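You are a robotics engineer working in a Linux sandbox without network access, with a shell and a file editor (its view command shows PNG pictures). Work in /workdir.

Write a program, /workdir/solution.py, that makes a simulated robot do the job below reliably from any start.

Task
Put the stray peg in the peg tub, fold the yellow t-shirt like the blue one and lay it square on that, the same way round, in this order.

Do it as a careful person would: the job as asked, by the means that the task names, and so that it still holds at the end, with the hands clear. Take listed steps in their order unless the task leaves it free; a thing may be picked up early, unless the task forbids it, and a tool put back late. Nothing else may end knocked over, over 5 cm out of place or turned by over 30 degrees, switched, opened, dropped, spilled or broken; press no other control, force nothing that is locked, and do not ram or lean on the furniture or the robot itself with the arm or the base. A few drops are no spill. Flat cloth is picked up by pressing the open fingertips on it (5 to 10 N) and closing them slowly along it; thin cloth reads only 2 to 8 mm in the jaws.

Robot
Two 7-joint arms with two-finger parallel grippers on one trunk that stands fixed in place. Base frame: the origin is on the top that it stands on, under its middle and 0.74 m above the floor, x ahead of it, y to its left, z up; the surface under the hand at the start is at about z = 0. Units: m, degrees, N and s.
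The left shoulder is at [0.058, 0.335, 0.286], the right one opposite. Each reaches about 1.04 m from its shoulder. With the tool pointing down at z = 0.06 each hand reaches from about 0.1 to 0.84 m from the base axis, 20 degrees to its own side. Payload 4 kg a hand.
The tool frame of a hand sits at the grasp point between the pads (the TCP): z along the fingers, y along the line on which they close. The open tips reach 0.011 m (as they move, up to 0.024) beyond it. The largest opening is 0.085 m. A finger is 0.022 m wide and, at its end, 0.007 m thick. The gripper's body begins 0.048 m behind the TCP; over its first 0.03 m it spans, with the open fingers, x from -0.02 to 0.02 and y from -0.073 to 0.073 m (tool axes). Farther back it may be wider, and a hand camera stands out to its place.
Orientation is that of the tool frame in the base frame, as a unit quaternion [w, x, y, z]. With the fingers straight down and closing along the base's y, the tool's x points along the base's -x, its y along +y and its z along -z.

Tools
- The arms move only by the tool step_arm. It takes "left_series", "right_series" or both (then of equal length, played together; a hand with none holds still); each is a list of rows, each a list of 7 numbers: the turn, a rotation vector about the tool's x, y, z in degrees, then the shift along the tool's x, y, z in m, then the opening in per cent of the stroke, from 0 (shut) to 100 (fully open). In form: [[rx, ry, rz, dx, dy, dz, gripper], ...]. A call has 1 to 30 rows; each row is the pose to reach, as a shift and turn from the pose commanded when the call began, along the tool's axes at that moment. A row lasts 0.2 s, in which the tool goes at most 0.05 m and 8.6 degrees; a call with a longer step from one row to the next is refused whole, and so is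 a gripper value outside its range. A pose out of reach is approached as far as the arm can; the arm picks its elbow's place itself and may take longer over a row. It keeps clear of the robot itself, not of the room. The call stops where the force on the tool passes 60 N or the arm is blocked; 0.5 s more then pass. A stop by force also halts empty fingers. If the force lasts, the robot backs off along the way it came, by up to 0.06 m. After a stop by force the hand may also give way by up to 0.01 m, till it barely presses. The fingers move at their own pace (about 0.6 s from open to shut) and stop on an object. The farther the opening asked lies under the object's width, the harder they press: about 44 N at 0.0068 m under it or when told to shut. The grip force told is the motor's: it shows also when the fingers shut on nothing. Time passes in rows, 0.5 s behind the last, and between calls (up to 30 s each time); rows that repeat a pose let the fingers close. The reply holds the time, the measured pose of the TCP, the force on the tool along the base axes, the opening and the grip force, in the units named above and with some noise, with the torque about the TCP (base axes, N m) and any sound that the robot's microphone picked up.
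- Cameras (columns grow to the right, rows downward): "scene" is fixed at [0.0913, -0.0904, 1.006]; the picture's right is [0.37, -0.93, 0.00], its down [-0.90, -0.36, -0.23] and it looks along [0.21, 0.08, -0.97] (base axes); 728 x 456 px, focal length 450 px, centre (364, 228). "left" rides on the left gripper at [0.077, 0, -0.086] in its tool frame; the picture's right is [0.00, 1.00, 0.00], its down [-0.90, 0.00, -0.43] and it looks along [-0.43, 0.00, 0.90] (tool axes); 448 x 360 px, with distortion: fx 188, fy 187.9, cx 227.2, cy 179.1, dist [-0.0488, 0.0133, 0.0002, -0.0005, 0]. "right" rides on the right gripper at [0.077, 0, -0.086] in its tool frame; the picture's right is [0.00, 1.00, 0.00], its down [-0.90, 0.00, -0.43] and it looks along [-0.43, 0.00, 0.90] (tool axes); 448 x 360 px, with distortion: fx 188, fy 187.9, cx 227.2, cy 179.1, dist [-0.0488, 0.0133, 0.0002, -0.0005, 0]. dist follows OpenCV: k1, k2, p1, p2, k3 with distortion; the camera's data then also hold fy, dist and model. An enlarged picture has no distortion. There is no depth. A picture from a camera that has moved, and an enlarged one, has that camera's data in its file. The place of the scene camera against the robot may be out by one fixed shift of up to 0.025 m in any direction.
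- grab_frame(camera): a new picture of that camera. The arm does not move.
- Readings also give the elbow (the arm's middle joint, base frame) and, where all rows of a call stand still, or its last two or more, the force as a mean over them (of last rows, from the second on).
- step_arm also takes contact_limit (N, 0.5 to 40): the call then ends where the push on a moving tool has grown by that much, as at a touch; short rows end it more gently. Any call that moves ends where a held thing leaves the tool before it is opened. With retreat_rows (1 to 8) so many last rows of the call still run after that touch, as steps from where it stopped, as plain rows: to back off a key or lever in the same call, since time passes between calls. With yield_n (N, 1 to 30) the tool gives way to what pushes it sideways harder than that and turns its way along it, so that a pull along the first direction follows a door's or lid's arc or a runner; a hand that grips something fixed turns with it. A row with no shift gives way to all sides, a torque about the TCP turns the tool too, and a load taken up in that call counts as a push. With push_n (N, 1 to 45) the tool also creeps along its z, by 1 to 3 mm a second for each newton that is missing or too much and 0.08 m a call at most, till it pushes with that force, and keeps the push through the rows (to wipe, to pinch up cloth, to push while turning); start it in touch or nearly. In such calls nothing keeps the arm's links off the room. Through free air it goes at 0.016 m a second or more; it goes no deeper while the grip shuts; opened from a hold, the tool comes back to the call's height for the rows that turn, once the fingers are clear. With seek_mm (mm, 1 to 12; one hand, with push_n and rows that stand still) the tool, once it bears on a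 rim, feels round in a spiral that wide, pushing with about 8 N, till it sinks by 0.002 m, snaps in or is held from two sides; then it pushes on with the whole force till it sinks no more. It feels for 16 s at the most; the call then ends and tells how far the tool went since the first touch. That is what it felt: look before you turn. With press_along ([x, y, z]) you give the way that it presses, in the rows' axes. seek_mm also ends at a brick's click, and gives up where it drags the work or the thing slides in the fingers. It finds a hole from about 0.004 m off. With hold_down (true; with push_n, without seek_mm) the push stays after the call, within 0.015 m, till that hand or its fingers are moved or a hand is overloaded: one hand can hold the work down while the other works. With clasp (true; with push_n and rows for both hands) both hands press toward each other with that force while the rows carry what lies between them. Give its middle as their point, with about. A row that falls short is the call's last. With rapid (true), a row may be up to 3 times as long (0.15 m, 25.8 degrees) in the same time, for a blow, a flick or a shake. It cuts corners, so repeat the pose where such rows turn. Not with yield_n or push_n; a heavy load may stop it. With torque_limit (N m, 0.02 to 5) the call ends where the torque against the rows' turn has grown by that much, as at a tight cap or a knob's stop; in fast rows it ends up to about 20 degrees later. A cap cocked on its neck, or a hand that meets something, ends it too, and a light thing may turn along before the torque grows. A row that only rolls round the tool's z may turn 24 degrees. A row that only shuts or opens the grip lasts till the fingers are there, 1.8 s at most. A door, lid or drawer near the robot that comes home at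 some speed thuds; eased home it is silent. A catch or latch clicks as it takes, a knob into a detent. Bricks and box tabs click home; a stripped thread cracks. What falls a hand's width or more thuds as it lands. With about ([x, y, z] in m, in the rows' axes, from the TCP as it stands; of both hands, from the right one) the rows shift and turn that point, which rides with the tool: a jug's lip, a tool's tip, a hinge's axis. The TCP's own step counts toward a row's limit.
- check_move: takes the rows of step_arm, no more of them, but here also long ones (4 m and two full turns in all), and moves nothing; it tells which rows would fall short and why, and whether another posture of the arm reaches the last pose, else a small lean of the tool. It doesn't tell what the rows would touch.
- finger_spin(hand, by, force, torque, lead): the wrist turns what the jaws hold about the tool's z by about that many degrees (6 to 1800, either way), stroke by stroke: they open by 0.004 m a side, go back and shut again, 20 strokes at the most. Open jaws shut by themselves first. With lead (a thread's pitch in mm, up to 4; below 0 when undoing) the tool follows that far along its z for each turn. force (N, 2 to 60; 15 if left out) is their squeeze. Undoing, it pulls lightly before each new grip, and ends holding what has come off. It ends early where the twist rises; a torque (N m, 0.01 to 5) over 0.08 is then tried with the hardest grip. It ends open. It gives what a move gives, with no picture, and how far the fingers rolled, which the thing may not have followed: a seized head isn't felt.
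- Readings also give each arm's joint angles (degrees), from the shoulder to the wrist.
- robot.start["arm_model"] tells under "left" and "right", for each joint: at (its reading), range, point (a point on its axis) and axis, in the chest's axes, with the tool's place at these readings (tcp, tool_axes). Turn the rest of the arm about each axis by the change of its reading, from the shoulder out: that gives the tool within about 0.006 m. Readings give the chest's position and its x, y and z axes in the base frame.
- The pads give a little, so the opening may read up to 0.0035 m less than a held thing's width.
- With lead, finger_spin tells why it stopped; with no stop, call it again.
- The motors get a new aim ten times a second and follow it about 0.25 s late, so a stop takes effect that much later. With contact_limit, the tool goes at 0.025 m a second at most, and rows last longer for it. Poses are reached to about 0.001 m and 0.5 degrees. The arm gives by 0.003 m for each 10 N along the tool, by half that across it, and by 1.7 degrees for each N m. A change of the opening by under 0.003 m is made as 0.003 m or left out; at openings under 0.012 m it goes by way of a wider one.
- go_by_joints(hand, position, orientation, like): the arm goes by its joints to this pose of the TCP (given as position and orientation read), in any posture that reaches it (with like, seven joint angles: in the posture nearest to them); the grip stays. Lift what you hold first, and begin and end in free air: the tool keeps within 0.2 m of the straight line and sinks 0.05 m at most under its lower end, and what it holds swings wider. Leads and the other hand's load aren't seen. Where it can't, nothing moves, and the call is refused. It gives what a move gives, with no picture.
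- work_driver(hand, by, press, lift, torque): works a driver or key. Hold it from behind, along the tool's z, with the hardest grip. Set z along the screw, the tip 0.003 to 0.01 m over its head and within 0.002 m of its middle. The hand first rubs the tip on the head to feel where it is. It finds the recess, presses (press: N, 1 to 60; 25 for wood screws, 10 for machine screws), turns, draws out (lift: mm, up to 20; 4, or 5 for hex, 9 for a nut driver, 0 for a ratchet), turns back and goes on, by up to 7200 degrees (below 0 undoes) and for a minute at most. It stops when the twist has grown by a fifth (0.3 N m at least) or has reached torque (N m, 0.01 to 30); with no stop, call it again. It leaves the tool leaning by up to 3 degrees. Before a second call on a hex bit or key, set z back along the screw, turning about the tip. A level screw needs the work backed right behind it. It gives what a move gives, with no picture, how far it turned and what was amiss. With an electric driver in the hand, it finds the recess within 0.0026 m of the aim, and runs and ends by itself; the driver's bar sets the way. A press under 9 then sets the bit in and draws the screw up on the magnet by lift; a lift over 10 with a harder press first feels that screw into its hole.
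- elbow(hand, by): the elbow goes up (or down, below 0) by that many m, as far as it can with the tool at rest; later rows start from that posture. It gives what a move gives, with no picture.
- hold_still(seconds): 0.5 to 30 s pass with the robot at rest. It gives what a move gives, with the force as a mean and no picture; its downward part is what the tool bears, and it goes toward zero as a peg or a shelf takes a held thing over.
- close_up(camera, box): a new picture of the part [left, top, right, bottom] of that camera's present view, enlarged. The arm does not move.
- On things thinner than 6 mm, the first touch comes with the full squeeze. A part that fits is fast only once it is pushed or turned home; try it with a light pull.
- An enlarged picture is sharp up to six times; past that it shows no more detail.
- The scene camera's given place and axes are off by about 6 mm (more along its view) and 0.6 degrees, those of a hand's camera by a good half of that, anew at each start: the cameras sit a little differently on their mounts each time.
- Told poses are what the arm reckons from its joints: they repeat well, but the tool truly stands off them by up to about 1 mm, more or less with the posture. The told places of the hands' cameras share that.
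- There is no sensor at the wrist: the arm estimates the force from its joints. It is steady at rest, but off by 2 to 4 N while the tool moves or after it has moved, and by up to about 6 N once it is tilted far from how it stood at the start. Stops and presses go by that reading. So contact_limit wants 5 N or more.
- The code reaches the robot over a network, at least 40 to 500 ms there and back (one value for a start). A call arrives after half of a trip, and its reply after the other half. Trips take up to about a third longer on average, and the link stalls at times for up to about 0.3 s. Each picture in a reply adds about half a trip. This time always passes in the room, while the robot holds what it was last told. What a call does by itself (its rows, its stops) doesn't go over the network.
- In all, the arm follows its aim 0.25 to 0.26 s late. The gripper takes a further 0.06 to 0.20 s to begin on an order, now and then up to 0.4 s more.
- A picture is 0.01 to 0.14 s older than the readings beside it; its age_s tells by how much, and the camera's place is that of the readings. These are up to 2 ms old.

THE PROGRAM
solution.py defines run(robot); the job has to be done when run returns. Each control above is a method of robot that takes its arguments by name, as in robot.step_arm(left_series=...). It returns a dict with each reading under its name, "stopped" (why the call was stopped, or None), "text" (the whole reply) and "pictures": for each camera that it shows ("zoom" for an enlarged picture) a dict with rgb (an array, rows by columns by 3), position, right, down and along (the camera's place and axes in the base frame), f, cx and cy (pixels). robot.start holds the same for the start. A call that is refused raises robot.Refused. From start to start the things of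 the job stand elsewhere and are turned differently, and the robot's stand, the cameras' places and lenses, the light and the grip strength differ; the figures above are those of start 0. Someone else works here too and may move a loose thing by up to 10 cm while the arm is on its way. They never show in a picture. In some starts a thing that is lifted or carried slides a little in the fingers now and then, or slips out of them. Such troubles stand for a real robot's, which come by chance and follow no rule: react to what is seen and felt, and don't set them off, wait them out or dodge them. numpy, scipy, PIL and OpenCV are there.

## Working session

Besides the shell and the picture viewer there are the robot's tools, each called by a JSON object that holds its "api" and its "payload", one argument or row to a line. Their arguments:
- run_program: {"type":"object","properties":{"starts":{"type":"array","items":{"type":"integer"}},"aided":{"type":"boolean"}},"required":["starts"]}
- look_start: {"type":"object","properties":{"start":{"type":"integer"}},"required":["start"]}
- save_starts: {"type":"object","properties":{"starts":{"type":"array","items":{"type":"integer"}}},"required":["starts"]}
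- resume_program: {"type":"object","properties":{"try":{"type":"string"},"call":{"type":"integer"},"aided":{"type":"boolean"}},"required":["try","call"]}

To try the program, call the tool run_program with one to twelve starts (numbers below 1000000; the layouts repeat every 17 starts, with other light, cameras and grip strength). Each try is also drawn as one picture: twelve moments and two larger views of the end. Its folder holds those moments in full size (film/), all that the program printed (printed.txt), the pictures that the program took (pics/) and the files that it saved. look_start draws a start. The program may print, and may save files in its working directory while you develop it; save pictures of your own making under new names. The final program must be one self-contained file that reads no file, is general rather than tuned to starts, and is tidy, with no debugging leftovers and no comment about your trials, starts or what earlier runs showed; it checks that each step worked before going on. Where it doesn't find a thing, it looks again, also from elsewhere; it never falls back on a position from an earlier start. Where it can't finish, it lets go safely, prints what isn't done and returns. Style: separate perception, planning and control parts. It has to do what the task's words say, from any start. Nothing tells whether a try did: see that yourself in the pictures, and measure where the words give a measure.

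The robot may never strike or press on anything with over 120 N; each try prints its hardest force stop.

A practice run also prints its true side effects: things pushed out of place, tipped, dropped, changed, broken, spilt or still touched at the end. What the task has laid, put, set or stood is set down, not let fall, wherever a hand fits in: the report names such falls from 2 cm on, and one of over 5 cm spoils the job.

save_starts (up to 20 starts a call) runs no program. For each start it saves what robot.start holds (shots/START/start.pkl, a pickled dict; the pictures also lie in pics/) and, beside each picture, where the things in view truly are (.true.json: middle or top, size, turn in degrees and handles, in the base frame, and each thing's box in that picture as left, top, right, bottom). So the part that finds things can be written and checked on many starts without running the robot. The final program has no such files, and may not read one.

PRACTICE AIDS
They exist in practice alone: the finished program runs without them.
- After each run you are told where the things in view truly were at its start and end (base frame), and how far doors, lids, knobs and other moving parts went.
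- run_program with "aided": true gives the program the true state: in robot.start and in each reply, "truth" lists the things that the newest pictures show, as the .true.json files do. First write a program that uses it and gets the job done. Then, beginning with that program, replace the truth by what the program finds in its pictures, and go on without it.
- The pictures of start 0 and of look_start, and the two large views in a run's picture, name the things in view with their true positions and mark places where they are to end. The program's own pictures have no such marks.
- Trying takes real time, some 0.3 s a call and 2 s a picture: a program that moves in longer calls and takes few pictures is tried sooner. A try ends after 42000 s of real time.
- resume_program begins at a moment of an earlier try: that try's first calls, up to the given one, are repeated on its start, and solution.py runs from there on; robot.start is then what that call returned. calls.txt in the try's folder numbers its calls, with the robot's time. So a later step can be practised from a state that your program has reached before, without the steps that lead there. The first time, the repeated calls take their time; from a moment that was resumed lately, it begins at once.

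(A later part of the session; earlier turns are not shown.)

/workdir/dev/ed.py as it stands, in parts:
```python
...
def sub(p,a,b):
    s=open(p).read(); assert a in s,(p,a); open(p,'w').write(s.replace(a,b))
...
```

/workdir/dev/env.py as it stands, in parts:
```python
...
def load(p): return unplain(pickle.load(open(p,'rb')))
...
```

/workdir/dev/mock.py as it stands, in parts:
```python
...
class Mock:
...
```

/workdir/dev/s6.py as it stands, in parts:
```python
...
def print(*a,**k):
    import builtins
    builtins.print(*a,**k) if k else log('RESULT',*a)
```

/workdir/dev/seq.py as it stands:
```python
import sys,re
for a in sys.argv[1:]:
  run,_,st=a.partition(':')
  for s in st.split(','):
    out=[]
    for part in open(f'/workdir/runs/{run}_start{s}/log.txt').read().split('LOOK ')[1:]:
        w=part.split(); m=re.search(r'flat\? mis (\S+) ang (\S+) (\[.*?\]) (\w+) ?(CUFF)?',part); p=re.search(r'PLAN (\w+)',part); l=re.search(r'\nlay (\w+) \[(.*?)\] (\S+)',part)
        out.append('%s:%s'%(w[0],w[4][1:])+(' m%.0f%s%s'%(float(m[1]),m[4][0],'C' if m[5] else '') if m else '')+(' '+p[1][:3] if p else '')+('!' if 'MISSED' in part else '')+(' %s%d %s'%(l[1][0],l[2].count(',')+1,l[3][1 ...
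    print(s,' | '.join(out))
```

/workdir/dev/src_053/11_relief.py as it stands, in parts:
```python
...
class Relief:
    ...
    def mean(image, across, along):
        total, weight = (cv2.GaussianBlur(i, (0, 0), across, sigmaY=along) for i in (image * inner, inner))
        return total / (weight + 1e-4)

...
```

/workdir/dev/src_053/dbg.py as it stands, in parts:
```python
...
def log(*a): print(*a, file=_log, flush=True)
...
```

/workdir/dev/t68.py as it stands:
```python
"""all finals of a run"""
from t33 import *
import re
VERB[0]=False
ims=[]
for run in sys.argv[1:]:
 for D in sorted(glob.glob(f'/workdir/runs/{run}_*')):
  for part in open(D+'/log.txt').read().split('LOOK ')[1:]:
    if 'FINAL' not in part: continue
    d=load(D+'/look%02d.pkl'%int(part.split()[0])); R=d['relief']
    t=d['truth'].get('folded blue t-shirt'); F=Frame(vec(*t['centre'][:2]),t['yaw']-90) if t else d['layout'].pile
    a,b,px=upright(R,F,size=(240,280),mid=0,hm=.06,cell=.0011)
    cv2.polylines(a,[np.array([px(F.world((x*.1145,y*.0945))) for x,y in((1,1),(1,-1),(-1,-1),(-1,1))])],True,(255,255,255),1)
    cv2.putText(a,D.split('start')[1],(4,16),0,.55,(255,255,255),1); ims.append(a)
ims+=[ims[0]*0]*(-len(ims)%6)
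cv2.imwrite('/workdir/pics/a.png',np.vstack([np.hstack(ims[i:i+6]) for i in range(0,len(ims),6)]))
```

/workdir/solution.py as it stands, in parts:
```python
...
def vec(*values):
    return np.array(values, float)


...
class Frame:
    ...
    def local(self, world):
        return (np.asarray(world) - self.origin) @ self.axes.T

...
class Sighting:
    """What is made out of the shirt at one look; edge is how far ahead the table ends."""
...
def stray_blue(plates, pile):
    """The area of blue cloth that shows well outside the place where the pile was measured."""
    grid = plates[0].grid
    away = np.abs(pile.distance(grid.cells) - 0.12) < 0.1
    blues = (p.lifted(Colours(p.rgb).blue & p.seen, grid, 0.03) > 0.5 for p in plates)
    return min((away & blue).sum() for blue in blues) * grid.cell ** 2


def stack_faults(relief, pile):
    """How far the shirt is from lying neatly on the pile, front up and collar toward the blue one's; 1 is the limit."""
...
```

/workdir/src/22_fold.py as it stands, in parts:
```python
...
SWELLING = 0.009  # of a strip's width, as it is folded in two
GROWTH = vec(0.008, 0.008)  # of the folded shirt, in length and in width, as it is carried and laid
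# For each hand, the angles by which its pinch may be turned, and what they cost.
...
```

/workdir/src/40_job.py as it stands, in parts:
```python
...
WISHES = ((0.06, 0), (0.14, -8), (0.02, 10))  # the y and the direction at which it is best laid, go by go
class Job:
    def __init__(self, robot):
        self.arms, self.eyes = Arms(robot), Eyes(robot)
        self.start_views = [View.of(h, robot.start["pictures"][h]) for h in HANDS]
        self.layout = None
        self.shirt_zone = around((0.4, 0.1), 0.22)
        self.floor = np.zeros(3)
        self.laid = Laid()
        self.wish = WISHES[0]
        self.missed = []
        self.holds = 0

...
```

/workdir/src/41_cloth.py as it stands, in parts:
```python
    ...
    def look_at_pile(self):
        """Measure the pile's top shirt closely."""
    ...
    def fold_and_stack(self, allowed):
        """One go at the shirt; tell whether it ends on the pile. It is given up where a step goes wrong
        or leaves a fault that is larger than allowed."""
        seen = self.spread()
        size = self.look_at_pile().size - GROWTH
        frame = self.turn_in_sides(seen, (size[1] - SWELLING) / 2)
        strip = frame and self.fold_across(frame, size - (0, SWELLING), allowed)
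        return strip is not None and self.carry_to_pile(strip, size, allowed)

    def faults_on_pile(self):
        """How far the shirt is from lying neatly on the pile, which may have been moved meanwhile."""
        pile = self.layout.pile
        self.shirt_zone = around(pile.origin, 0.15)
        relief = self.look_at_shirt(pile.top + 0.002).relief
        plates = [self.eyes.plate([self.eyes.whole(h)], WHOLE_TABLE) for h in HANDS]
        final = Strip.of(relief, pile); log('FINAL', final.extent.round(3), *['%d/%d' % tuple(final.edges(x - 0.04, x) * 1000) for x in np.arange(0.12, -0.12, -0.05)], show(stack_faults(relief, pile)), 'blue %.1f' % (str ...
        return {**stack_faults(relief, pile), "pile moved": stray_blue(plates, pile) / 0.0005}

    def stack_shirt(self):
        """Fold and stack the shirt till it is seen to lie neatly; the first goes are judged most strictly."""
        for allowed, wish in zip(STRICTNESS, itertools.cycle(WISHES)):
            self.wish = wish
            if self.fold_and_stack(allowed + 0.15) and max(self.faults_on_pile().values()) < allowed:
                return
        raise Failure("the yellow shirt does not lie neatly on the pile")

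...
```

```bash
cd /workdir; grep -E "FINAL|RESULT" runs/055*/log.txt | sed 's/\[.*len=/len=/; s/: the peg is in.*//' | cut -c15-160; cd dev; python3 t68.py 055; python3 seq.py 055:319,331,338,318
```

```text
317/log.txt:FINAL len=0.1 wid=0.2 sid=0.4 squ=0.1 edg=0.4 wid=0.1 tur=0.4 sla=0.3 col=0.1 smo=0.7 blue 0.0
317/log.txt:RESULT Done
318/log.txt:FINAL len=0.1 wid=0.2 sid=0.7 squ=0.5 edg=1.1 wid=0.8 tur=0.5 sla=1.0 col=0.2 smo=0.7 blue 0.0
318/log.txt:FINAL len=0.3 wid=0.3 sid=0.3 squ=0.2 edg=0.4 wid=0.4 tur=0.1 sla=0.4 col=0.2 smo=0.7 blue 0.0
318/log.txt:RESULT Done
319/log.txt:FINAL len=0.3 wid=0.7 sid=0.5 squ=0.2 edg=0.8 wid=1.0 tur=0.1 sla=0.5 col=0.1 smo=0.7 blue 0.0
319/log.txt:FINAL len=0.1 wid=0.7 sid=0.4 squ=0.4 edg=0.8 wid=1.0 tur=0.1 sla=0.1 col=0.1 smo=0.7 blue 0.0
319/log.txt:FINAL len=0.2 wid=0.7 sid=0.5 squ=0.3 edg=0.8 wid=1.1 tur=0.0 sla=0.4 col=0.3 smo=0.7 blue 0.0
319/log.txt:FINAL len=0.2 wid=0.0 sid=0.5 squ=0.3 edg=0.5 wid=0.3 tur=0.1 sla=0.2 col=0.2 smo=0.7 blue 0.0
319/log.txt:RESULT Done
320/log.txt:FINAL len=0.5 wid=0.3 sid=0.8 squ=0.3 edg=0.7 wid=0.8 tur=0.0 sla=0.1 col=0.1 smo=0.7 blue 0.0
320/log.txt:RESULT Done
321/log.txt:FINAL len=0.1 wid=0.4 sid=0.3 squ=0.2 edg=0.5 wid=0.2 tur=0.3 sla=0.6 col=0.0 smo=0.7 blue 0.0
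321/log.txt:RESULT Done
322/log.txt:FINAL len=0.5 wid=0.3 sid=0.4 squ=0.2 edg=0.5 wid=0.0 tur=0.0 sla=0.4 col=0.2 smo=0.7 blue 0.0
322/log.txt:RESULT Done
331/log.txt:FINAL len=0.9 wid=0.6 sid=0.4 squ=0.4 edg=0.8 wid=0.8 tur=0.2 sla=0.2 col=0.2 smo=0.7 blue 0.0
331/log.txt:FINAL len=0.3 wid=0.1 sid=0.3 squ=0.1 edg=0.4 wid=0.2 tur=0.0 sla=0.0 col=0.1 smo=0.5 blue 0.0
331/log.txt:RESULT Done
334/log.txt:FINAL len=0.1 wid=0.1 sid=0.6 squ=0.3 edg=0.5 wid=0.5 tur=0.3 sla=0.5 col=0.1 smo=0.7 blue 0.0
334/log.txt:RESULT Done
335/log.txt:FINAL len=0.3 wid=0.0 sid=0.5 squ=0.4 edg=0.5 wid=0.4 tur=0.5 sla=0.0 col=0.1 smo=0.7 blue 0.0
335/log.txt:RESULT Done
336/log.txt:FINAL len=0.5 wid=0.4 sid=0.4 squ=0.3 edg=0.7 wid=0.8 tur=0.1 sla=0.6 col=0.3 smo=0.7 blue 0.0
336/log.txt:RESULT Done
338/log.txt:FINAL len=0.2 wid=0.5 sid=0.7 squ=0.4 edg=0.9 wid=1.2 tur=0.3 sla=0.4 col=0.4 smo=0.8 blue 0.0
338/log.txt:FINAL len=0.3 wid=0.0 sid=0.4 squ=0.2 edg=0.4 wid=0.3 tur=0.2 sla=0.1 col=0.2 smo=0.7 blue 0.0
338/log.txt:RESULT Done
339/log.txt:FINAL len=0.1 wid=0.6 sid=0.4 squ=0.1 edg=0.5 wid=0.4 tur=0.2 sla=0.2 col=0.0 smo=0.7 blue 0.0
339/log.txt:RESULT Done
319 1:.23 m23u cor c2 .32 | 2:.51 m15uC cor c2 .47 | 3:.62 m18d cor c2 .47 | 4:.66 m12d cor c2 .50 | 5:.58 m16d cor c2 .33 | 6:.9 m4u hem h2 .30 | 7:.98 m6dC sle s2 .50 | 8:.72 m12d hem h2 .30 | 9:.96 m5d mov | 10:.73 mov | 11:.52 mov | 12:.27 mov | 13:.31 | 14:.31 m19uC cor c2 .25 | 15:.44 m20u cor c2 .42 | 16:.7 m10d cor! c2 .31 | 17:.8 m8d tur t2 .30 | 18:.59 m18d tur t2 .30 | 19:.59 m14dC hem h2 .30 | 20:.97 m4d mov | 21:.74 mov | 22:.54 mov | 23:.28 mov | 24:.31 | 25:.31 m19uC cor c2 .25 | 26:.47 m18u cor c2 .28 | 27:.74 m14d cor c1 .0 | 28:.3 m22d cor c2 .32 | 29:.43 m21d cor c2 .48 | 30:.68 m11d cor c2 .39 | 31:.91 m7u tur t2 .30 |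 32:.58 m19u hem h2 .30 | 33:.92 m5d mov | 34:.75 mov | 35:.53 mov | 36:.28 mov | 37:.31 | 38:.31 m21uC cor c2 .18 | 39:.54 m20uC cor c2 .41 | 40:.53 m15u cor c2 .37 | 41:.64 m17u cor c2 .49 | 42:.72 m12d hem h2 .30 | 43:.9 m5uC sle s2 .44 | 44:.73 m18d tur t2 .30 | 45:.6 m15uC hem h2 .30 | 46:.96 m5d mov | 47:.74 mov | 48:.53 mov | 49:.26 mov | 50:.29
331 1:.23 m23u cor c2 .19 | 2:.33 m19uC cor c2 .40 | 3:.64 m17u hem h2 .30 | 4:.89 m6d mov | 5:.66 mov | 6:.48 mov | 7:.29 mov | 8:.32 | 9:.32 m20uC cor c2 .22 | 10:.44 m19uC cor c1 .0 | 11:.51 m23d cor! c2 .27 | 12:.76 m14uC cor c2 .31 | 13:.68 m18d cor c2 .42 | 14:.68 m16d hem h2 .30 | 15:.84 m10d cor c2 .50 | 16:.59 m18dC cor c2 .47 | 17:.71 m12dC hem h2 .30 | 18:.89 m5u tur t2 .30 | 19:.6 m14u hem h2 .30 | 20:.87 m6d mov | 21:.67 mov | 22:.48 mov | 23:.28 mov >> | 24:.3
338 1:.23 m22uC cor c2 .31 | 2:.53 m16uC cor c2 .47 | 3:.63 m21d cor c2 .50 | 4:.71 m12d hem h2 .30 | 5:.91 m5d mov | 6:.72 mov | 7:.53 mov | 8:.28 mov >> | 9:.31 | 10:.31 m20uC cor c2 .24 | 11:.47 m20u cor c2 .38 | 12:.71 m15d cor! c2 .46 | 13:.67 m12dC hem h2 .30 | 14:.93 m4d mov | 15:.75 mov | 16:.52 mov | 17:.27 mov >> | 18:.3
318 1:.23 m22uC cor! c2 .31 | 2:.59 m16d cor c2 .43 | 3:.68 m14uC hem h2 .30 | 4:.95 m6d hem h2 .30 | 5:.95 m6d sle s2 .42 | 6:.72 m12d hem h2 .30 | 7:.93 m4d mov | 8:.72 mov | 9:.51 mov! | 10:.25 mov | 11:.28 | 12:.28 m21uC cor c2 .21 | 13:.52 m19uC cor c2 .40 | 14:.8 m10d hem h2 .30 | 15:.85 m6d mov | 16:.66 mov | 17:.53 mov | 18:.29 mov | 19:.31
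```

View /workdir/pics/a.png

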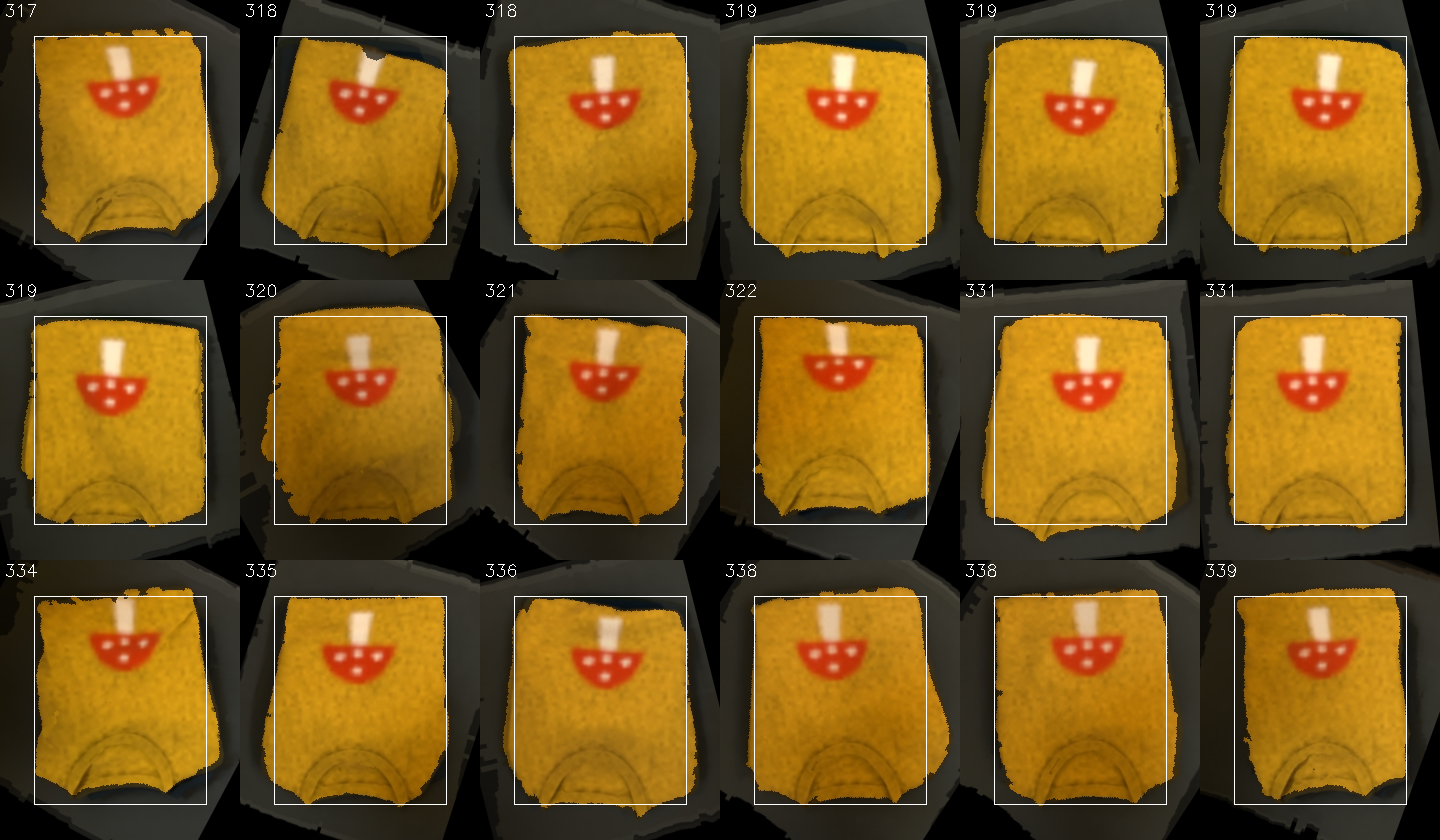

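```bash
cd /workdir/dev; cat > t76.py <<'EOF'
"""width through the steps"""
import re,glob,sys,numpy as np
np.set_printoptions(precision=2,suppress=True,linewidth=200)
rows=[]
for run in sys.argv[1:]:
 for D in sorted(glob.glob(f'/workdir/runs/{run}_*')):
  r={}
  for l in open(D+'/log.txt'):
    W=[int(a)-int(b) for a,b in re.findall(r' (-?\d+)/(-?\d+)',l)]
    if l.startswith('HALF'): r={'w':int(l.split()[2])}
    if l.startswith('STRIP'): r['s']=np.median(W[1:5]); r['smax']=max(W[:5])
    if l.startswith('PACKET'): r['p']=np.median(W); r['pmax']=max(W); r['plen']=np.ptp([float(x) for x in re.search(r'\[(.*?)\]',l)[1].split()])*1000
    if l.startswith('FINAL'):
        rows.append([r['w'],r['s'],r['smax'],r['p'],r['pmax'],np.median(W),max(W),r['plen'],np.ptp([float(x) for x in re.search(r'\[(.*?)\]',l)[1].split()])*1000])
        if run==sys.argv[-1]: print(D[-3:],np.round(rows[-1]).astype(int))
R=np.array(rows); print('wider strip stripmax packet packetmax final finalmax plen flen',len(R)); print(R.mean(0),R.std(0),R.min(0),R.max(0),sep='\n')
for a,b in((0,1),(0,6),(1,6),(2,6),(4,6),(1,5),(7,8)):
    c=np.polyfit(R[:,a],R[:,b],1); print(a,b,c,(R[:,b]-np.polyval(c,R[:,a])).std().round(1))
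EOF
python3 t76.py 053 055
```

```text
317 [  8 183 187 188 196 183 193 220 232]
318 [  1 177 178 180 181 181 215 223 241]
318 [ -3 186 192 198 205 198 203 228 240]
319 [  7 185 186 189 190 209 219 220 238]
319 [  3 182 183 188 190 205 220 232 236]
319 [  8 184 186 186 187 211 222 228 238]
319 [  0 178 181 180 189 191 203 215 228]
320 [-14 170 172 178 179 188 209 230 238]
321 [  4 178 178 176 177 178 184 214 235]
322 [ -4 178 180 182 186 180 194 212 218]
331 [  5 186 197 195 207 206 214 220 250]
331 [  6 179 184 177 183 192 198 223 237]
334 [ 14 180 191 191 200 182 202 213 226]
335 [  1 176 178 179 181 184 205 224 232]
336 [ 10 184 185 183 187 197 211 228 242]
338 [ 15 186 199 194 201 198 222 223 237]
338 [  6 176 180 180 183 187 198 221 236]
339 [ -1 172 174 175 181 176 178 214 231]
wider strip stripmax packet packetmax final finalmax plen flen 32
[  1.19 177.14 180.88 180.59 185.06 190.03 202.31 221.38 236.38]
[ 7.7   6.03  8.04  8.2   9.37 10.16 11.36  5.2   5.8 ]
[-17.  161.5 162.  162.  163.  175.  178.  212.  218. ]
[ 15.  186.5 199.  198.  207.  211.  222.  232.  250. ]
0 1 [  0.57 176.46] 4.1
0 6 [  0.35 201.89] 11.0
1 6 [ 0.71 76.65] 10.5
2 6 [  0.39 131.76] 10.9
4 6 [  0.3  147.07] 11.0
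1 5 [ 0.69 68.14] 9.3
7 8 [  0.57 110.92] 5.0
```

```bash
cd /workdir/dev; cat > /tmp/p.py <<'EOF'
from ed import *
sub('22_fold.py','GROWTH = vec(0.008, 0.008)','GROWTH = vec(0.01, 0.012)')
sub('40_job.py','''        self.wish = WISHES[0]
''','''        self.wish = WISHES[0]
        self.growth = GROWTH
''')
sub('41_cloth.py','size = self.look_at_pile().size - GROWTH','size = self.look_at_pile().size - self.growth')
sub('41_cloth.py','''    def faults_on_pile(self):
        """How far the shirt is from lying neatly on the pile, which may have been moved meanwhile."""
''','''    def lies_neatly(self, allowed):
        """Whether the shirt lies neatly on the pile, which may have been moved meanwhile. What it has
        come out too large or too small by is noted for the next go."""
''')
sub('41_cloth.py','''        return {**stack_faults(relief, pile), "pile moved": stray_blue(plates, pile) / 0.0005}
''','''        fault = max(*stack_faults(relief, pile).values(), stray_blue(plates, pile) / 0.0005)
        if fault < 1.5:
            oversize = np.ptp(pile.local(relief.points), axis=0) - pile.size - 0.006
            self.growth = np.clip(self.growth + oversize / 2, 0, 0.024)
        return fault < allowed
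''')
sub('41_cloth.py','max(self.faults_on_pile().values()) < allowed:','self.lies_neatly(allowed):')
EOF
PYTHONPATH=.:$PYTHONPATH python3 /tmp/p.py; python3 t15.py | tail -1; cat > t77.py <<'EOF'
from mock import *
for k in (13,50):
    d=load('/workdir/runs/055_start319/look%02d.pkl'%k); job=Job(Mock()); job.layout=d['layout']
    job.look_at_shirt=lambda *a:Sighting(d['relief'],.6); job.eyes.whole=lambda h:None; job.eyes.plate=lambda *a:d['plates'][0]
    print(job.lies_neatly(.85),job.growth,GROWTH)
EOF
python3 t77.py | cut -c1-200; cd ..; python3 build.py final; python3 dev/lint.py; grep -nE "open\(|DBG|dump\(|pickle|truth" solution.py; tail -62 solution.py
```

```text
True 75.70000000000002 31.223877906799316
FINAL [-0.13   0.108] 101/-94 102/-98 110/-104 110/-109 107/-102 len=0.3 wid=0.7 sid=0.5 squ=0.2 edg=0.8 wid=1.0 tur=0.1 sla=0.5 col=0.1 smo=0.7 blue 0.0
False [0.01  0.023] [0.01  0.012]
FINAL [-0.117  0.111] 98/-89 101/-90 107/-91 110/-93 97/-91 len=0.2 wid=0.0 sid=0.5 squ=0.3 edg=0.5 wid=0.3 tur=0.1 sla=0.2 col=0.2 smo=0.7 blue 0.0
True [0.005 0.014] [0.01  0.012]
2258 lines
unused var smoothed_costs {'out'}
undefined set()
            self.note_things([self.eyes.plate([v], WHOLE_TABLE) for v in views])
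            middle = self.layout.pile.origin
            grid = Grid.over(middle - 0.22, middle + 0.22, 0.00125)
            rim = np.array([at(middle + 0.14 * heading(a), 0.04) for a in range(0, 360, 30)])
            plates = [self.eyes.plate([v] + self.eyes.close_ups(v, rim, 1), grid) for v in views]
            pile = measure_pile(plates, self.floor)
            if pile is not None:
                self.layout.pile = pile
                return pile
        raise Failure("the blue shirt was not found")

    def fold_and_stack(self, allowed):
        """One go at the shirt; tell whether it ends on the pile. It is given up where a step goes wrong
        or leaves a fault that is larger than allowed."""
        seen = self.spread()
        size = self.look_at_pile().size - self.growth
        frame = self.turn_in_sides(seen, (size[1] - SWELLING) / 2)
        strip = frame and self.fold_across(frame, size - (0, SWELLING), allowed)
        return strip is not None and self.carry_to_pile(strip, size, allowed)

    def lies_neatly(self, allowed):
        """Whether the shirt lies neatly on the pile, which may have been moved meanwhile. What it has
        come out too large or too small by is noted for the next go."""
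        pile = self.layout.pile
        self.shirt_zone = around(pile.origin, 0.15)
        relief = self.look_at_shirt(pile.top + 0.002).relief
        plates = [self.eyes.plate([self.eyes.whole(h)], WHOLE_TABLE) for h in HANDS]
        fault = max(*stack_faults(relief, pile).values(), stray_blue(plates, pile) / 0.0005)
        if fault < 1.5:
            oversize = np.ptp(pile.local(relief.points), axis=0) - pile.size - 0.006
            self.growth = np.clip(self.growth + oversize / 2, 0, 0.024)
        return fault < allowed

    def stack_shirt(self):
        """Fold and stack the shirt till it is seen to lie neatly; the first goes are judged most strictly."""
        for allowed, wish in zip(STRICTNESS, itertools.cycle(WISHES)):
            self.wish = wish
            if self.fold_and_stack(allowed + 0.15) and self.lies_neatly(allowed):
                return
        raise Failure("the yellow shirt does not lie neatly on the pile")

    def retire(self):
        """Set down whatever is still held, and take the hands up and clear."""
        self.let_go_of_all()
        self.stand_over(around((0.4, 0.1), 0.22))


def run(robot):
    job = Job(robot)
    peg, shirt = "put the peg in the tub", "fold the yellow t-shirt and lay it on the blue one"
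    steps = ((job.survey, [peg, shirt]), (job.stow_peg, [peg, shirt]),
             (job.stack_shirt, [shirt]), (job.recheck_peg, [peg]))
    for step, left_to_do in steps:
        try:
            step()
        except Exception as trouble:  # whatever it is, the hands must still let go safely
            print(f"Not done: {'; '.join(left_to_do)} ({trouble}).")
            break
    else:
        print("Done: the peg is in the tub and the yellow t-shirt lies folded on the blue one.")
    with suppress(robot.Refused):
        job.retire()
```

```bash
cd /workdir; ls; wc -l solution.py; python3 dev/lint.py; md5sum solution.py; ls runs 2>/dev/null | tail -5
```

```text
build.py
dev
pics
runs
shots
solution.py
src
start0
2258 solution.py
unused var smoothed_costs {'out'}
undefined set()
22115d17faf4a9b859f3f2efea7b9d82  solution.py
055_start334
055_start335
055_start336
055_start338
055_start339
```

{"api": "run_program", "payload": {
  "starts": [340,341,342,343,344,345,346,347,348,349,350,351]
}}

```text
start 340: the program ran to its end; ended at 265 s after 150 calls; force stops 0; side effects: none; picture: runs/056_start340/film.png
truly, at the start (base frame, m): stray peg middle [0.174, -0.027, 0.005], turned 8.0 degrees; peg tub top [0.484, -0.132, 0.004], turned 73.0 degrees; yellow t-shirt middle [0.357, 0.125, 0.022], its own corners (two of the hem, then the upper outer ends) [[0.407, 0.113, 0.005], [0.387, 0.111, 0.002], [0.341, 0.191, 0.001], [0.409, 0.022, 0.001]], the middle of its top edge [0.296, 0.1, 0.002], 23% lying open; peg tub middle [0.484, -0.132, 0.02], turned 73.0 degrees; folded blue t-shirt middle [0.257, 0.454, 0.031], turned 88.0 degrees; folded green t-shirt middle [0.258, 0.465, 0.01], turned 86.0 degrees
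truly, at the end (base frame, m): stray peg middle [0.477, -0.135, 0.009], turned 77.0 degrees; peg tub top [0.475, -0.135, 0.004], turned 76.0 degrees; yellow t-shirt middle [0.273, 0.454, 0.057], its own corners (two of the hem, then the upper outer ends) [[0.201, 0.429, 0.055], [0.211, 0.508, 0.046], [0.213, 0.434, 0.061], [0.224, 0.476, 0.05]], the middle of its top edge [0.157, 0.452, 0.043], 28% lying open
Done: the peg is in the tub and the yellow t-shirt lies folded on the blue one.

start 341: the program ran to its end; ended at 299 s after 163 calls; force stops 0; side effects: none; picture: runs/056_start341/film.png
truly, at the start (base frame, m): stray peg middle [0.318, -0.033, 0.005], turned -45.0 degrees; peg tub top [0.473, -0.133, 0.004], turned 80.0 degrees; yellow t-shirt middle [0.331, 0.15, 0.022], its own corners (two of the hem, then the upper outer ends) [[0.383, 0.151, 0.005], [0.363, 0.144, 0.002], [0.3, 0.211, 0.001], [0.406, 0.063, 0.001]], the middle of its top edge [0.278, 0.112, 0.002], 23% lying open; peg tub middle [0.473, -0.133, 0.02], turned 80.0 degrees; folded blue t-shirt middle [0.307, 0.48, 0.031], turned 62.0 degrees; folded green t-shirt middle [0.314, 0.482, 0.01], turned 60.0 degrees
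truly, at the end (base frame, m): stray peg middle [0.476, -0.127, 0.009], turned -100.0 degrees; peg tub top [0.473, -0.133, 0.004], turned 80.0 degrees; yellow t-shirt middle [0.32, 0.478, 0.056], its own corners (two of the hem, then the upper outer ends) [[0.237, 0.484, 0.044], [0.284, 0.549, 0.052], [0.264, 0.464, 0.066], [0.305, 0.523, 0.059]], the middle of its top edge [0.22, 0.547, 0.043], 29% lying open
Done: the peg is in the tub and the yellow t-shirt lies folded on the blue one.

start 342: the program ran to its end; ended at 534 s after 290 calls; force stops 0; side effects: none; picture: runs/056_start342/film.png
truly, at the start (base frame, m): stray peg middle [0.154, -0.113, 0.005], turned -50.0 degrees; peg tub top [0.451, -0.191, 0.004], turned 109.0 degrees; yellow t-shirt middle [0.387, 0.171, 0.022], its own corners (two of the hem, then the upper outer ends) [[0.439, 0.171, 0.005], [0.419, 0.165, 0.002], [0.356, 0.232, 0.001], [0.461, 0.083, 0.001]], the middle of its top edge [0.334, 0.132, 0.002], 22% lying open; peg tub middle [0.451, -0.191, 0.02], turned 109.0 degrees; folded blue t-shirt middle [0.283, 0.395, 0.031], turned 105.0 degrees; folded green t-shirt middle [0.281, 0.397, 0.01], turned 102.0 degrees
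truly, at the end (base frame, m): stray peg middle [0.45, -0.189, 0.009], turned -71.0 degrees; peg tub top [0.451, -0.191, 0.004], turned 109.0 degrees; yellow t-shirt middle [0.297, 0.4, 0.053], its own corners (two of the hem, then the upper outer ends) [[0.239, 0.319, 0.044], [0.215, 0.446, 0.055], [0.262, 0.355, 0.052], [0.231, 0.415, 0.048]], the middle of its top edge [0.173, 0.369, 0.043], 32% lying open
Done: the peg is in the tub and the yellow t-shirt lies folded on the blue one.

start 343: the program ran to its end; ended at 311 s after 164 calls; force stops 0; side effects: none; picture: runs/056_start343/film.png
truly, at the start (base frame, m): stray peg middle [0.191, -0.005, 0.005], turned -140.0 degrees; peg tub top [0.424, -0.143, 0.004], turned 62.0 degrees; yellow t-shirt middle [0.331, 0.186, 0.022], its own corners (two of the hem, then the upper outer ends) [[0.381, 0.199, 0.005], [0.364, 0.188, 0.002], [0.286, 0.238, 0.001], [0.425, 0.119, 0.001]], the middle of its top edge [0.289, 0.136, 0.002], 23% lying open; peg tub middle [0.424, -0.143, 0.02], turned 62.0 degrees; folded blue t-shirt middle [0.363, 0.488, 0.031], turned 84.0 degrees; folded green t-shirt middle [0.366, 0.501, 0.01], turned 82.0 degrees
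truly, at the end (base frame, m): stray peg middle [0.426, -0.142, 0.009], turned -119.0 degrees; peg tub top [0.424, -0.143, 0.004], turned 62.0 degrees; yellow t-shirt middle [0.382, 0.496, 0.056], its own corners (two of the hem, then the upper outer ends) [[0.304, 0.424, 0.043], [0.322, 0.562, 0.046], [0.363, 0.56, 0.051], [0.318, 0.502, 0.045]], the middle of its top edge [0.252, 0.513, 0.043], 30% lying open
Done: the peg is in the tub and the yellow t-shirt lies folded on the blue one.

start 344: the program ran to its end; ended at 320 s after 163 calls; force stops 0; side effects: none; picture: runs/056_start344/film.png
truly, at the start (base frame, m): stray peg middle [0.272, -0.082, 0.005], turned 164.0 degrees; peg tub top [0.491, -0.126, 0.004], turned 93.0 degrees; yellow t-shirt middle [0.312, 0.137, 0.022], its own corners (two of the hem, then the upper outer ends) [[0.364, 0.137, 0.005], [0.344, 0.131, 0.002], [0.283, 0.199, 0.001], [0.385, 0.048, 0.001]], the middle of its top edge [0.258, 0.1, 0.002], 23% lying open; peg tub middle [0.491, -0.126, 0.02], turned 93.0 degrees; folded blue t-shirt middle [0.266, 0.519, 0.031], turned 69.0 degrees; folded green t-shirt middle [0.271, 0.522, 0.01], turned 66.0 degrees
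truly, at the end (base frame, m): stray peg middle [0.491, -0.134, 0.009], turned 90.0 degrees; peg tub top [0.491, -0.126, 0.004], turned 93.0 degrees; yellow t-shirt middle [0.282, 0.519, 0.057], its own corners (two of the hem, then the upper outer ends) [[0.204, 0.499, 0.049], [0.24, 0.595, 0.048], [0.229, 0.514, 0.062], [0.243, 0.57, 0.048]], the middle of its top edge [0.177, 0.576, 0.043], 30% lying open
Done: the peg is in the tub and the yellow t-shirt lies folded on the blue one.

start 345: the program ran to its end; ended at 312 s after 171 calls; force stops 0; side effects: none; picture: runs/056_start345/film.png
truly, at the start (base frame, m): stray peg middle [0.254, -0.136, 0.005], turned -48.0 degrees; peg tub top [0.477, -0.192, 0.004], turned 79.0 degrees; yellow t-shirt middle [0.481, 0.109, 0.022], its own corners (two of the hem, then the upper outer ends) [[0.532, 0.1, 0.005], [0.512, 0.097, 0.002], [0.462, 0.174, 0.001], [0.54, 0.009, 0.001]], the middle of its top edge [0.422, 0.08, 0.002], 23% lying open; peg tub middle [0.477, -0.192, 0.02], turned 79.0 degrees; folded blue t-shirt middle [0.443, 0.5, 0.031], turned 72.0 degrees; folded green t-shirt middle [0.448, 0.506, 0.01], turned 69.0 degrees
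truly, at the end (base frame, m): stray peg middle [0.478, -0.192, 0.009], turned -102.0 degrees; peg tub top [0.479, -0.192, 0.004], turned 79.0 degrees; yellow t-shirt middle [0.459, 0.497, 0.056], its own corners (two of the hem, then the upper outer ends) [[0.377, 0.473, 0.045], [0.416, 0.565, 0.057], [0.401, 0.475, 0.065], [0.414, 0.547, 0.06]], the middle of its top edge [0.345, 0.538, 0.043], 28% lying open
Done: the peg is in the tub and the yellow t-shirt lies folded on the blue one.

start 346: the program ran to its end; ended at 513 s after 282 calls; force stops 0; side effects: none; picture: runs/056_start346/film.png
truly, at the start (base frame, m): stray peg middle [0.223, -0.012, 0.005], turned 88.0 degrees; peg tub top [0.451, -0.142, 0.004], turned 42.0 degrees; yellow t-shirt middle [0.434, 0.157, 0.022], its own corners (two of the hem, then the upper outer ends) [[0.48, 0.181, 0.005], [0.466, 0.167, 0.002], [0.379, 0.197, 0.001], [0.541, 0.114, 0.001]], the middle of its top edge [0.405, 0.098, 0.002], 23% lying open; peg tub middle [0.451, -0.142, 0.02], turned 42.0 degrees; folded blue t-shirt middle [0.37, 0.526, 0.031], turned 102.0 degrees; folded green t-shirt middle [0.368, 0.528, 0.01], turned 99.0 degrees
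truly, at the end (base frame, m): stray peg middle [0.449, -0.141, 0.009], turned 42.0 degrees; peg tub top [0.451, -0.142, 0.004], turned 42.0 degrees; yellow t-shirt middle [0.385, 0.535, 0.057], its own corners (two of the hem, then the upper outer ends) [[0.31, 0.496, 0.061], [0.252, 0.559, 0.046], [0.349, 0.495, 0.073], [0.34, 0.541, 0.059]], the middle of its top edge [0.288, 0.502, 0.045], 26% lying open
Done: the peg is in the tub and the yellow t-shirt lies folded on the blue one.

start 347: the program ran to its end; ended at 388 s after 219 calls; force stops 0; side effects: none; picture: runs/056_start347/film.png
truly, at the start (base frame, m): stray peg middle [0.114, -0.088, 0.005], turned -159.0 degrees; peg tub top [0.327, -0.102, 0.004], turned 55.0 degrees; yellow t-shirt middle [0.331, 0.202, 0.022], its own corners (two of the hem, then the upper outer ends) [[0.382, 0.216, 0.005], [0.364, 0.204, 0.002], [0.286, 0.253, 0.001], [0.427, 0.137, 0.001]], the middle of its top edge [0.29, 0.151, 0.002], 23% lying open; peg tub middle [0.327, -0.102, 0.02], turned 55.0 degrees
truly, at the end (base frame, m): stray peg middle [0.33, -0.099, 0.009], turned -125.0 degrees; peg tub top [0.327, -0.102, 0.004], turned 55.0 degrees; yellow t-shirt middle [0.33, 0.512, 0.054], its own corners (two of the hem, then the upper outer ends) [[0.26, 0.49, 0.043], [0.251, 0.572, 0.043], [0.308, 0.475, 0.062], [0.286, 0.475, 0.053]], the middle of its top edge [0.199, 0.521, 0.043], 30% lying open
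Done: the peg is in the tub and the yellow t-shirt lies folded on the blue one.

start 348: the program ran to its end; ended at 307 s after 157 calls; force stops 0; side effects: none; picture: runs/056_start348/film.png
truly, at the start (base frame, m): stray peg middle [0.335, -0.024, 0.005], turned 78.0 degrees; peg tub top [0.469, -0.197, 0.004], turned 91.0 degrees; yellow t-shirt middle [0.465, 0.144, 0.022], its own corners (two of the hem, then the upper outer ends) [[0.512, 0.167, 0.005], [0.497, 0.152, 0.002], [0.412, 0.186, 0.001], [0.57, 0.097, 0.001]], the middle of its top edge [0.434, 0.087, 0.002], 23% lying open; folded blue t-shirt middle [0.4, 0.362, 0.031], turned 84.0 degrees; peg tub middle [0.469, -0.197, 0.02], turned 91.0 degrees; folded green t-shirt middle [0.403, 0.376, 0.01], turned 81.0 degrees
truly, at the end (base frame, m): stray peg middle [0.468, -0.201, 0.009], turned 90.0 degrees; peg tub top [0.469, -0.197, 0.004], turned 91.0 degrees; yellow t-shirt middle [0.419, 0.36, 0.057], its own corners (two of the hem, then the upper outer ends) [[0.332, 0.336, 0.053], [0.346, 0.413, 0.048], [0.361, 0.324, 0.073], [0.359, 0.366, 0.063]], the middle of its top edge [0.303, 0.37, 0.043], 27% lying open
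Done: the peg is in the tub and the yellow t-shirt lies folded on the blue one.

start 349: the program ran to its end; ended at 280 s after 163 calls; force stops 0; side effects: none; picture: runs/056_start349/film.png
truly, at the start (base frame, m): stray peg middle [0.228, -0.028, 0.005], turned 23.0 degrees; peg tub top [0.472, -0.08, 0.004], turned 55.0 degrees; yellow t-shirt middle [0.365, 0.178, 0.022], its own corners (two of the hem, then the upper outer ends) [[0.417, 0.178, 0.005], [0.397, 0.172, 0.002], [0.336, 0.24, 0.001], [0.438, 0.089, 0.001]], the middle of its top edge [0.311, 0.141, 0.002], 23% lying open; peg tub middle [0.472, -0.08, 0.02], turned 55.0 degrees; folded blue t-shirt middle [0.31, 0.526, 0.031], turned 75.0 degrees; folded green t-shirt middle [0.314, 0.534, 0.01], turned 72.0 degrees
truly, at the end (base frame, m): stray peg middle [0.472, -0.082, 0.009], turned 54.0 degrees; peg tub top [0.472, -0.08, 0.004], turned 55.0 degrees; yellow t-shirt middle [0.325, 0.528, 0.056], its own corners (two of the hem, then the upper outer ends) [[0.222, 0.506, 0.048], [0.271, 0.599, 0.045], [0.257, 0.519, 0.053], [0.292, 0.554, 0.047]], the middle of its top edge [0.212, 0.56, 0.043], 28% lying open
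Done: the peg is in the tub and the yellow t-shirt lies folded on the blue one.

start 350: the program ran to its end; ended at 294 s after 156 calls; force stops 0; side effects: none; picture: runs/056_start350/film.png
truly, at the start (base frame, m): stray peg middle [0.327, -0.015, 0.005], turned 157.0 degrees; peg tub top [0.473, -0.218, 0.004], turned 59.0 degrees; yellow t-shirt middle [0.465, 0.177, 0.022], its own corners (two of the hem, then the upper outer ends) [[0.515, 0.192, 0.005], [0.498, 0.18, 0.002], [0.419, 0.227, 0.001], [0.562, 0.114, 0.001]], the middle of its top edge [0.425, 0.125, 0.002], 23% lying open; peg tub middle [0.473, -0.218, 0.02], turned 59.0 degrees; folded blue t-shirt middle [0.316, 0.416, 0.031], turned 84.0 degrees; folded green t-shirt middle [0.319, 0.43, 0.01], turned 81.0 degrees
truly, at the end (base frame, m): stray peg middle [0.475, -0.216, 0.009], turned -121.0 degrees; peg tub top [0.472, -0.219, 0.004], turned 60.0 degrees; yellow t-shirt middle [0.338, 0.417, 0.057], its own corners (two of the hem, then the upper outer ends) [[0.25, 0.393, 0.045], [0.285, 0.49, 0.057], [0.27, 0.399, 0.062], [0.315, 0.409, 0.053]], the middle of its top edge [0.222, 0.421, 0.043], 28% lying open
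Done: the peg is in the tub and the yellow t-shirt lies folded on the blue one.

start 351: the program ran to its end; ended at 352 s after 182 calls; force stops 0; side effects: none; picture: runs/056_start351/film.png
truly, at the start (base frame, m): stray peg middle [0.104, -0.005, 0.005], turned -100.0 degrees; peg tub top [0.346, -0.099, 0.004], turned -102.0 degrees; yellow t-shirt middle [0.315, 0.164, 0.022], its own corners (two of the hem, then the upper outer ends) [[0.367, 0.159, 0.005], [0.347, 0.155, 0.002], [0.292, 0.228, 0.001], [0.381, 0.069, 0.001]], the middle of its top edge [0.259, 0.132, 0.002], 23% lying open; peg tub middle [0.346, -0.099, 0.02], turned -102.0 degrees; folded blue t-shirt middle [0.324, 0.459, 0.031], turned 118.0 degrees; folded green t-shirt middle [0.322, 0.471, 0.01], turned 116.0 degrees
truly, at the end (base frame, m): stray peg middle [0.347, -0.098, 0.009], turned -106.0 degrees; peg tub top [0.354, -0.1, 0.004], turned -102.0 degrees; yellow t-shirt middle [0.348, 0.473, 0.055], its own corners (two of the hem, then the upper outer ends) [[0.278, 0.397, 0.049], [0.237, 0.467, 0.049], [0.314, 0.441, 0.071], [0.299, 0.472, 0.05]], the middle of its top edge [0.252, 0.422, 0.044], 28% lying open
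Done: the peg is in the tub and the yellow t-shirt lies folded on the blue one.
```

```bash
cd /workdir/dev; cat verify.py | head -120; time python3 verify.py 056
```

```text
"""verify.py RUN[:starts]: measure the end states of an unaided run from its pictures, against the true pile"""
from t33 import *
VERB[0]=False
PILES={}
for f in glob.glob('/workdir/shots/*/pics/*.true.json'):
    j=json.load(open(f)); j=j if isinstance(j,list) else next(v for v in j.values() if isinstance(v,list))
    for t in j:
        if t.get('name')=='folded blue t-shirt' and 'centre' in t: PILES[int(f.split('/')[3])%17]=t
for D in glob.glob('/workdir/runs/05[13]_*'):
    k=int(D.split('start')[1])%17
    if k not in PILES:
        t=pickle.load(open(sorted(glob.glob(D+'/look*.pkl'))[-1],'rb'))['truth'].get('folded blue t-shirt')
        if t: PILES[k]=t
def pics(D):
    out=[]
    for f in sorted(glob.glob(D+'/pics/*.png'),key=lambda f:(int(os.path.basename(f).split('_')[0]),f)):
        kind=f[:-4].split('_')[-1]
        if kind=='scene': continue
        j=json.load(open(f[:-4]+'.json')); hand=kind
        if kind=='zoom': hand=min([o for o in out if o[0]!='zoom'][-2:],key=lambda o:length(vec(*o[2]['position'])-j['position']))[1]
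        out.append((kind,hand,j,f))
    return out
def view(o): return View.of(o[1],{**o[2],'rgb':cv2.imread(o[3])[...,::-1]})
def groups(P):
    G=[]
    for k in range(len(P)-2):
        if [o[0] for o in P[k:k+3]]==['left','right','zoom']: G.append((P[k:k+2],list(itertools.takewhile(lambda o:o[0]=='zoom',P[k+2:]))))
    return G
def setup(D):
    P=pics(D); G=groups(P); eyes=Eyes(None)
    views=[view(o) for o in G[0][0]+G[1][0]+P[:2]]; close=[view(o) for o in G[0][1]+G[1][1]]
    eyes.gains={h:colour_gains([eyes.plate([v],WHOLE_TABLE) for v in views if v.hand==h]) for h in HANDS}
    eyes.mounting=calibrate([v.balanced(eyes.gains[v.hand]) for v in views+close],Grid.over((0.1,-0.35),(0.66,0.65),0.0015))
    return G,eyes,table_top([eyes.plate([v],WHOLE_TABLE) for v in views])
def area(g,eyes,table): return np.logical_and(*[shirt_mask(eyes.plate([view(o)],WHOLE_TABLE),table) for o in g[0]]).sum()*9e-6
def look(g,eyes,table,lowest):
    m=np.logical_or(*[shirt_mask(eyes.plate([view(o)],WHOLE_TABLE),table) for o in g[0]]); pl=WHOLE_TABLE.cells[m]
    grid=Grid.over(pl.min(0)-.03,pl.max(0)+.03,.00125)
    plates=[eyes.plate([view(o) for o in g[0]+g[1] if o[1]==h],grid) for h in HANDS]
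    return relief_of(plates,[shirt_mask(p,table) for p in plates],lowest,max(.105,lowest+.07)),(plates[0].eye+plates[1].eye)/2
if __name__=='__main__':
    run,_,st=sys.argv[1].partition(':'); ims=[]
    for D in [f'/workdir/runs/{run}_start{s}' for s in st.split(',')] if st else sorted(glob.glob(f'/workdir/runs/{run}_*')):
        s=int(D.split('start')[1]); G,eyes,table=setup(D); t=PILES[s%17]
        F=Box(vec(*t['centre'][:2]),t['yaw']-90,vec(.229,.189),.042)
        areas=[area(g,eyes,table) for g in G]
        floor=lowest_plane(look([g for g,a in zip(G,areas) if a>.088][-1],eyes,table,-.015)[0])
        R,eye=look(G[-1],eyes,table,.044); R=levelled(R,floor,eye); S=Strip.of(R,F); f=stack_faults(R,F)
        e=np.r_[S.extent,S.edges(-1,1)]-(-.1145,.1145,.0945,-.0945)
        print(s,'edges mm',(e*1000).round().astype(int),'size',((e[1]-e[0])*1000).round(),((e[2]-e[3])*1000).round(),show(f),'|',' '.join('%d'%(a*100) for a in areas[2:]))
        a,b,px=upright(R,F,size=(240,280),mid=0,hm=.06,cell=.0011)
        cv2.polylines(a,[np.array([px(F.world((x*.1145,y*.0945))) for x,y in((1,1),(1,-1),(-1,-1),(-1,1))])],True,(255,255,255),1)
        cv2.putText(a,str(s),(4,16),0,.55,(255,255,255),1); ims.append(a)
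    ims+=[ims[0]*0]*(-len(ims)%6)
    cv2.imwrite('/workdir/pics/a.png',np.vstack([np.hstack(ims[i:i+6]) for i in range(0,len(ims),6)]))
340 edges mm [  3   5   2 -12] size 1.0 14.0 len=0.1 wid=0.0 sid=0.5 squ=0.2 edg=0.5 wid=0.4 tur=0.3 sla=0.2 col=0.5 smo=0.7 | 2 2 9 8 13 12 10 7 3 3 4
341 edges mm [-4  5 13  2] size 9.0 11.0 len=0.3 wid=0.0 sid=0.4 squ=0.3 edg=0.5 wid=0.3 tur=0.3 sla=0.0 col=0.2 smo=0.7 | 2 2 6 8 10 14 12 10 6 3 2 4
342 edges mm [-5  7 12 -7] size 12.0 19.0 len=0.5 wid=0.3 sid=0.5 squ=0.2 edg=0.4 wid=0.7 tur=0.1 sla=0.0 col=0.1 smo=0.5 | 3 2 2 4 8 4 7 10 7 8 13 8 12 11 14 12 10 7 3 2 4
343 edges mm [-7  9 12 -2] size 16.0 13.0 len=0.6 wid=0.0 sid=0.5 squ=0.3 edg=0.4 wid=0.4 tur=0.2 sla=0.2 col=0.2 smo=0.6 | 2 2 10 9 12 13 13 10 7 3 3 4
344 edges mm [ 3  9 11  1] size 6.0 9.0 len=0.2 wid=0.1 sid=0.3 squ=0.2 edg=0.4 wid=0.3 tur=0.1 sla=0.3 col=0.1 smo=0.7 | 2 2 9 9 10 14 12 10 7 3 3 4
345 edges mm [-2  6 -1 -7] size 7.0 6.0 len=0.2 wid=0.2 sid=0.5 squ=0.3 edg=0.5 wid=0.1 tur=0.2 sla=0.3 col=0.2 smo=0.7 | 2 2 10 9 10 14 13 10 7 3 3 4
346 edges mm [ 9 11  5  0] size 3.0 5.0 len=0.1 wid=0.3 sid=0.6 squ=0.2 edg=0.7 wid=0.0 tur=0.4 sla=0.8 col=0.3 smo=0.7 | 2 2 6 9 10 13 13 14 10 10 9 10 13 10 13 13 10 7 3 3 3
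347 edges mm [ -6   8   3 -12] size 14.0 15.0 len=0.5 wid=0.1 sid=0.6 squ=0.2 edg=0.4 wid=0.3 tur=0.6 sla=0.0 col=0.2 smo=0.6 | 3 3 7 9 10 12 10 12 9 12 12 9 6 3 3 4
348 edges mm [14  4  3  3] size -10.0 1.0 len=0.4 wid=0.5 sid=0.5 squ=0.2 edg=0.6 wid=0.1 tur=0.2 sla=0.1 col=0.0 smo=0.7 | 2 2 6 8 10 13 13 10 7 3 3 3
349 edges mm [ 2 10  7  4] size 8.0 3.0 len=0.3 wid=0.3 sid=0.4 squ=0.3 edg=0.6 wid=0.0 tur=0.0 sla=0.3 col=0.0 smo=0.6 | 3 2 7 10 10 14 13 10 7 3 3 3
350 edges mm [16 13  8  1] size -4.0 7.0 len=0.1 wid=0.1 sid=0.4 squ=0.2 edg=0.7 wid=0.1 tur=0.0 sla=0.5 col=0.6 smo=0.7 | 2 3 4 7 12 13 11 10 7 3 2 4
351 edges mm [25 16  3 -7] size -9.0 10.0 len=0.4 wid=0.2 sid=0.6 squ=0.3 edg=1.0 wid=0.3 tur=0.1 sla=0.2 col=0.3 smo=0.6 | 2 2 10 8 9 11 10 11 11 8 6 3 3 3
real	1m9.840s
user	1m12.211s
sys	0m1.263s
```

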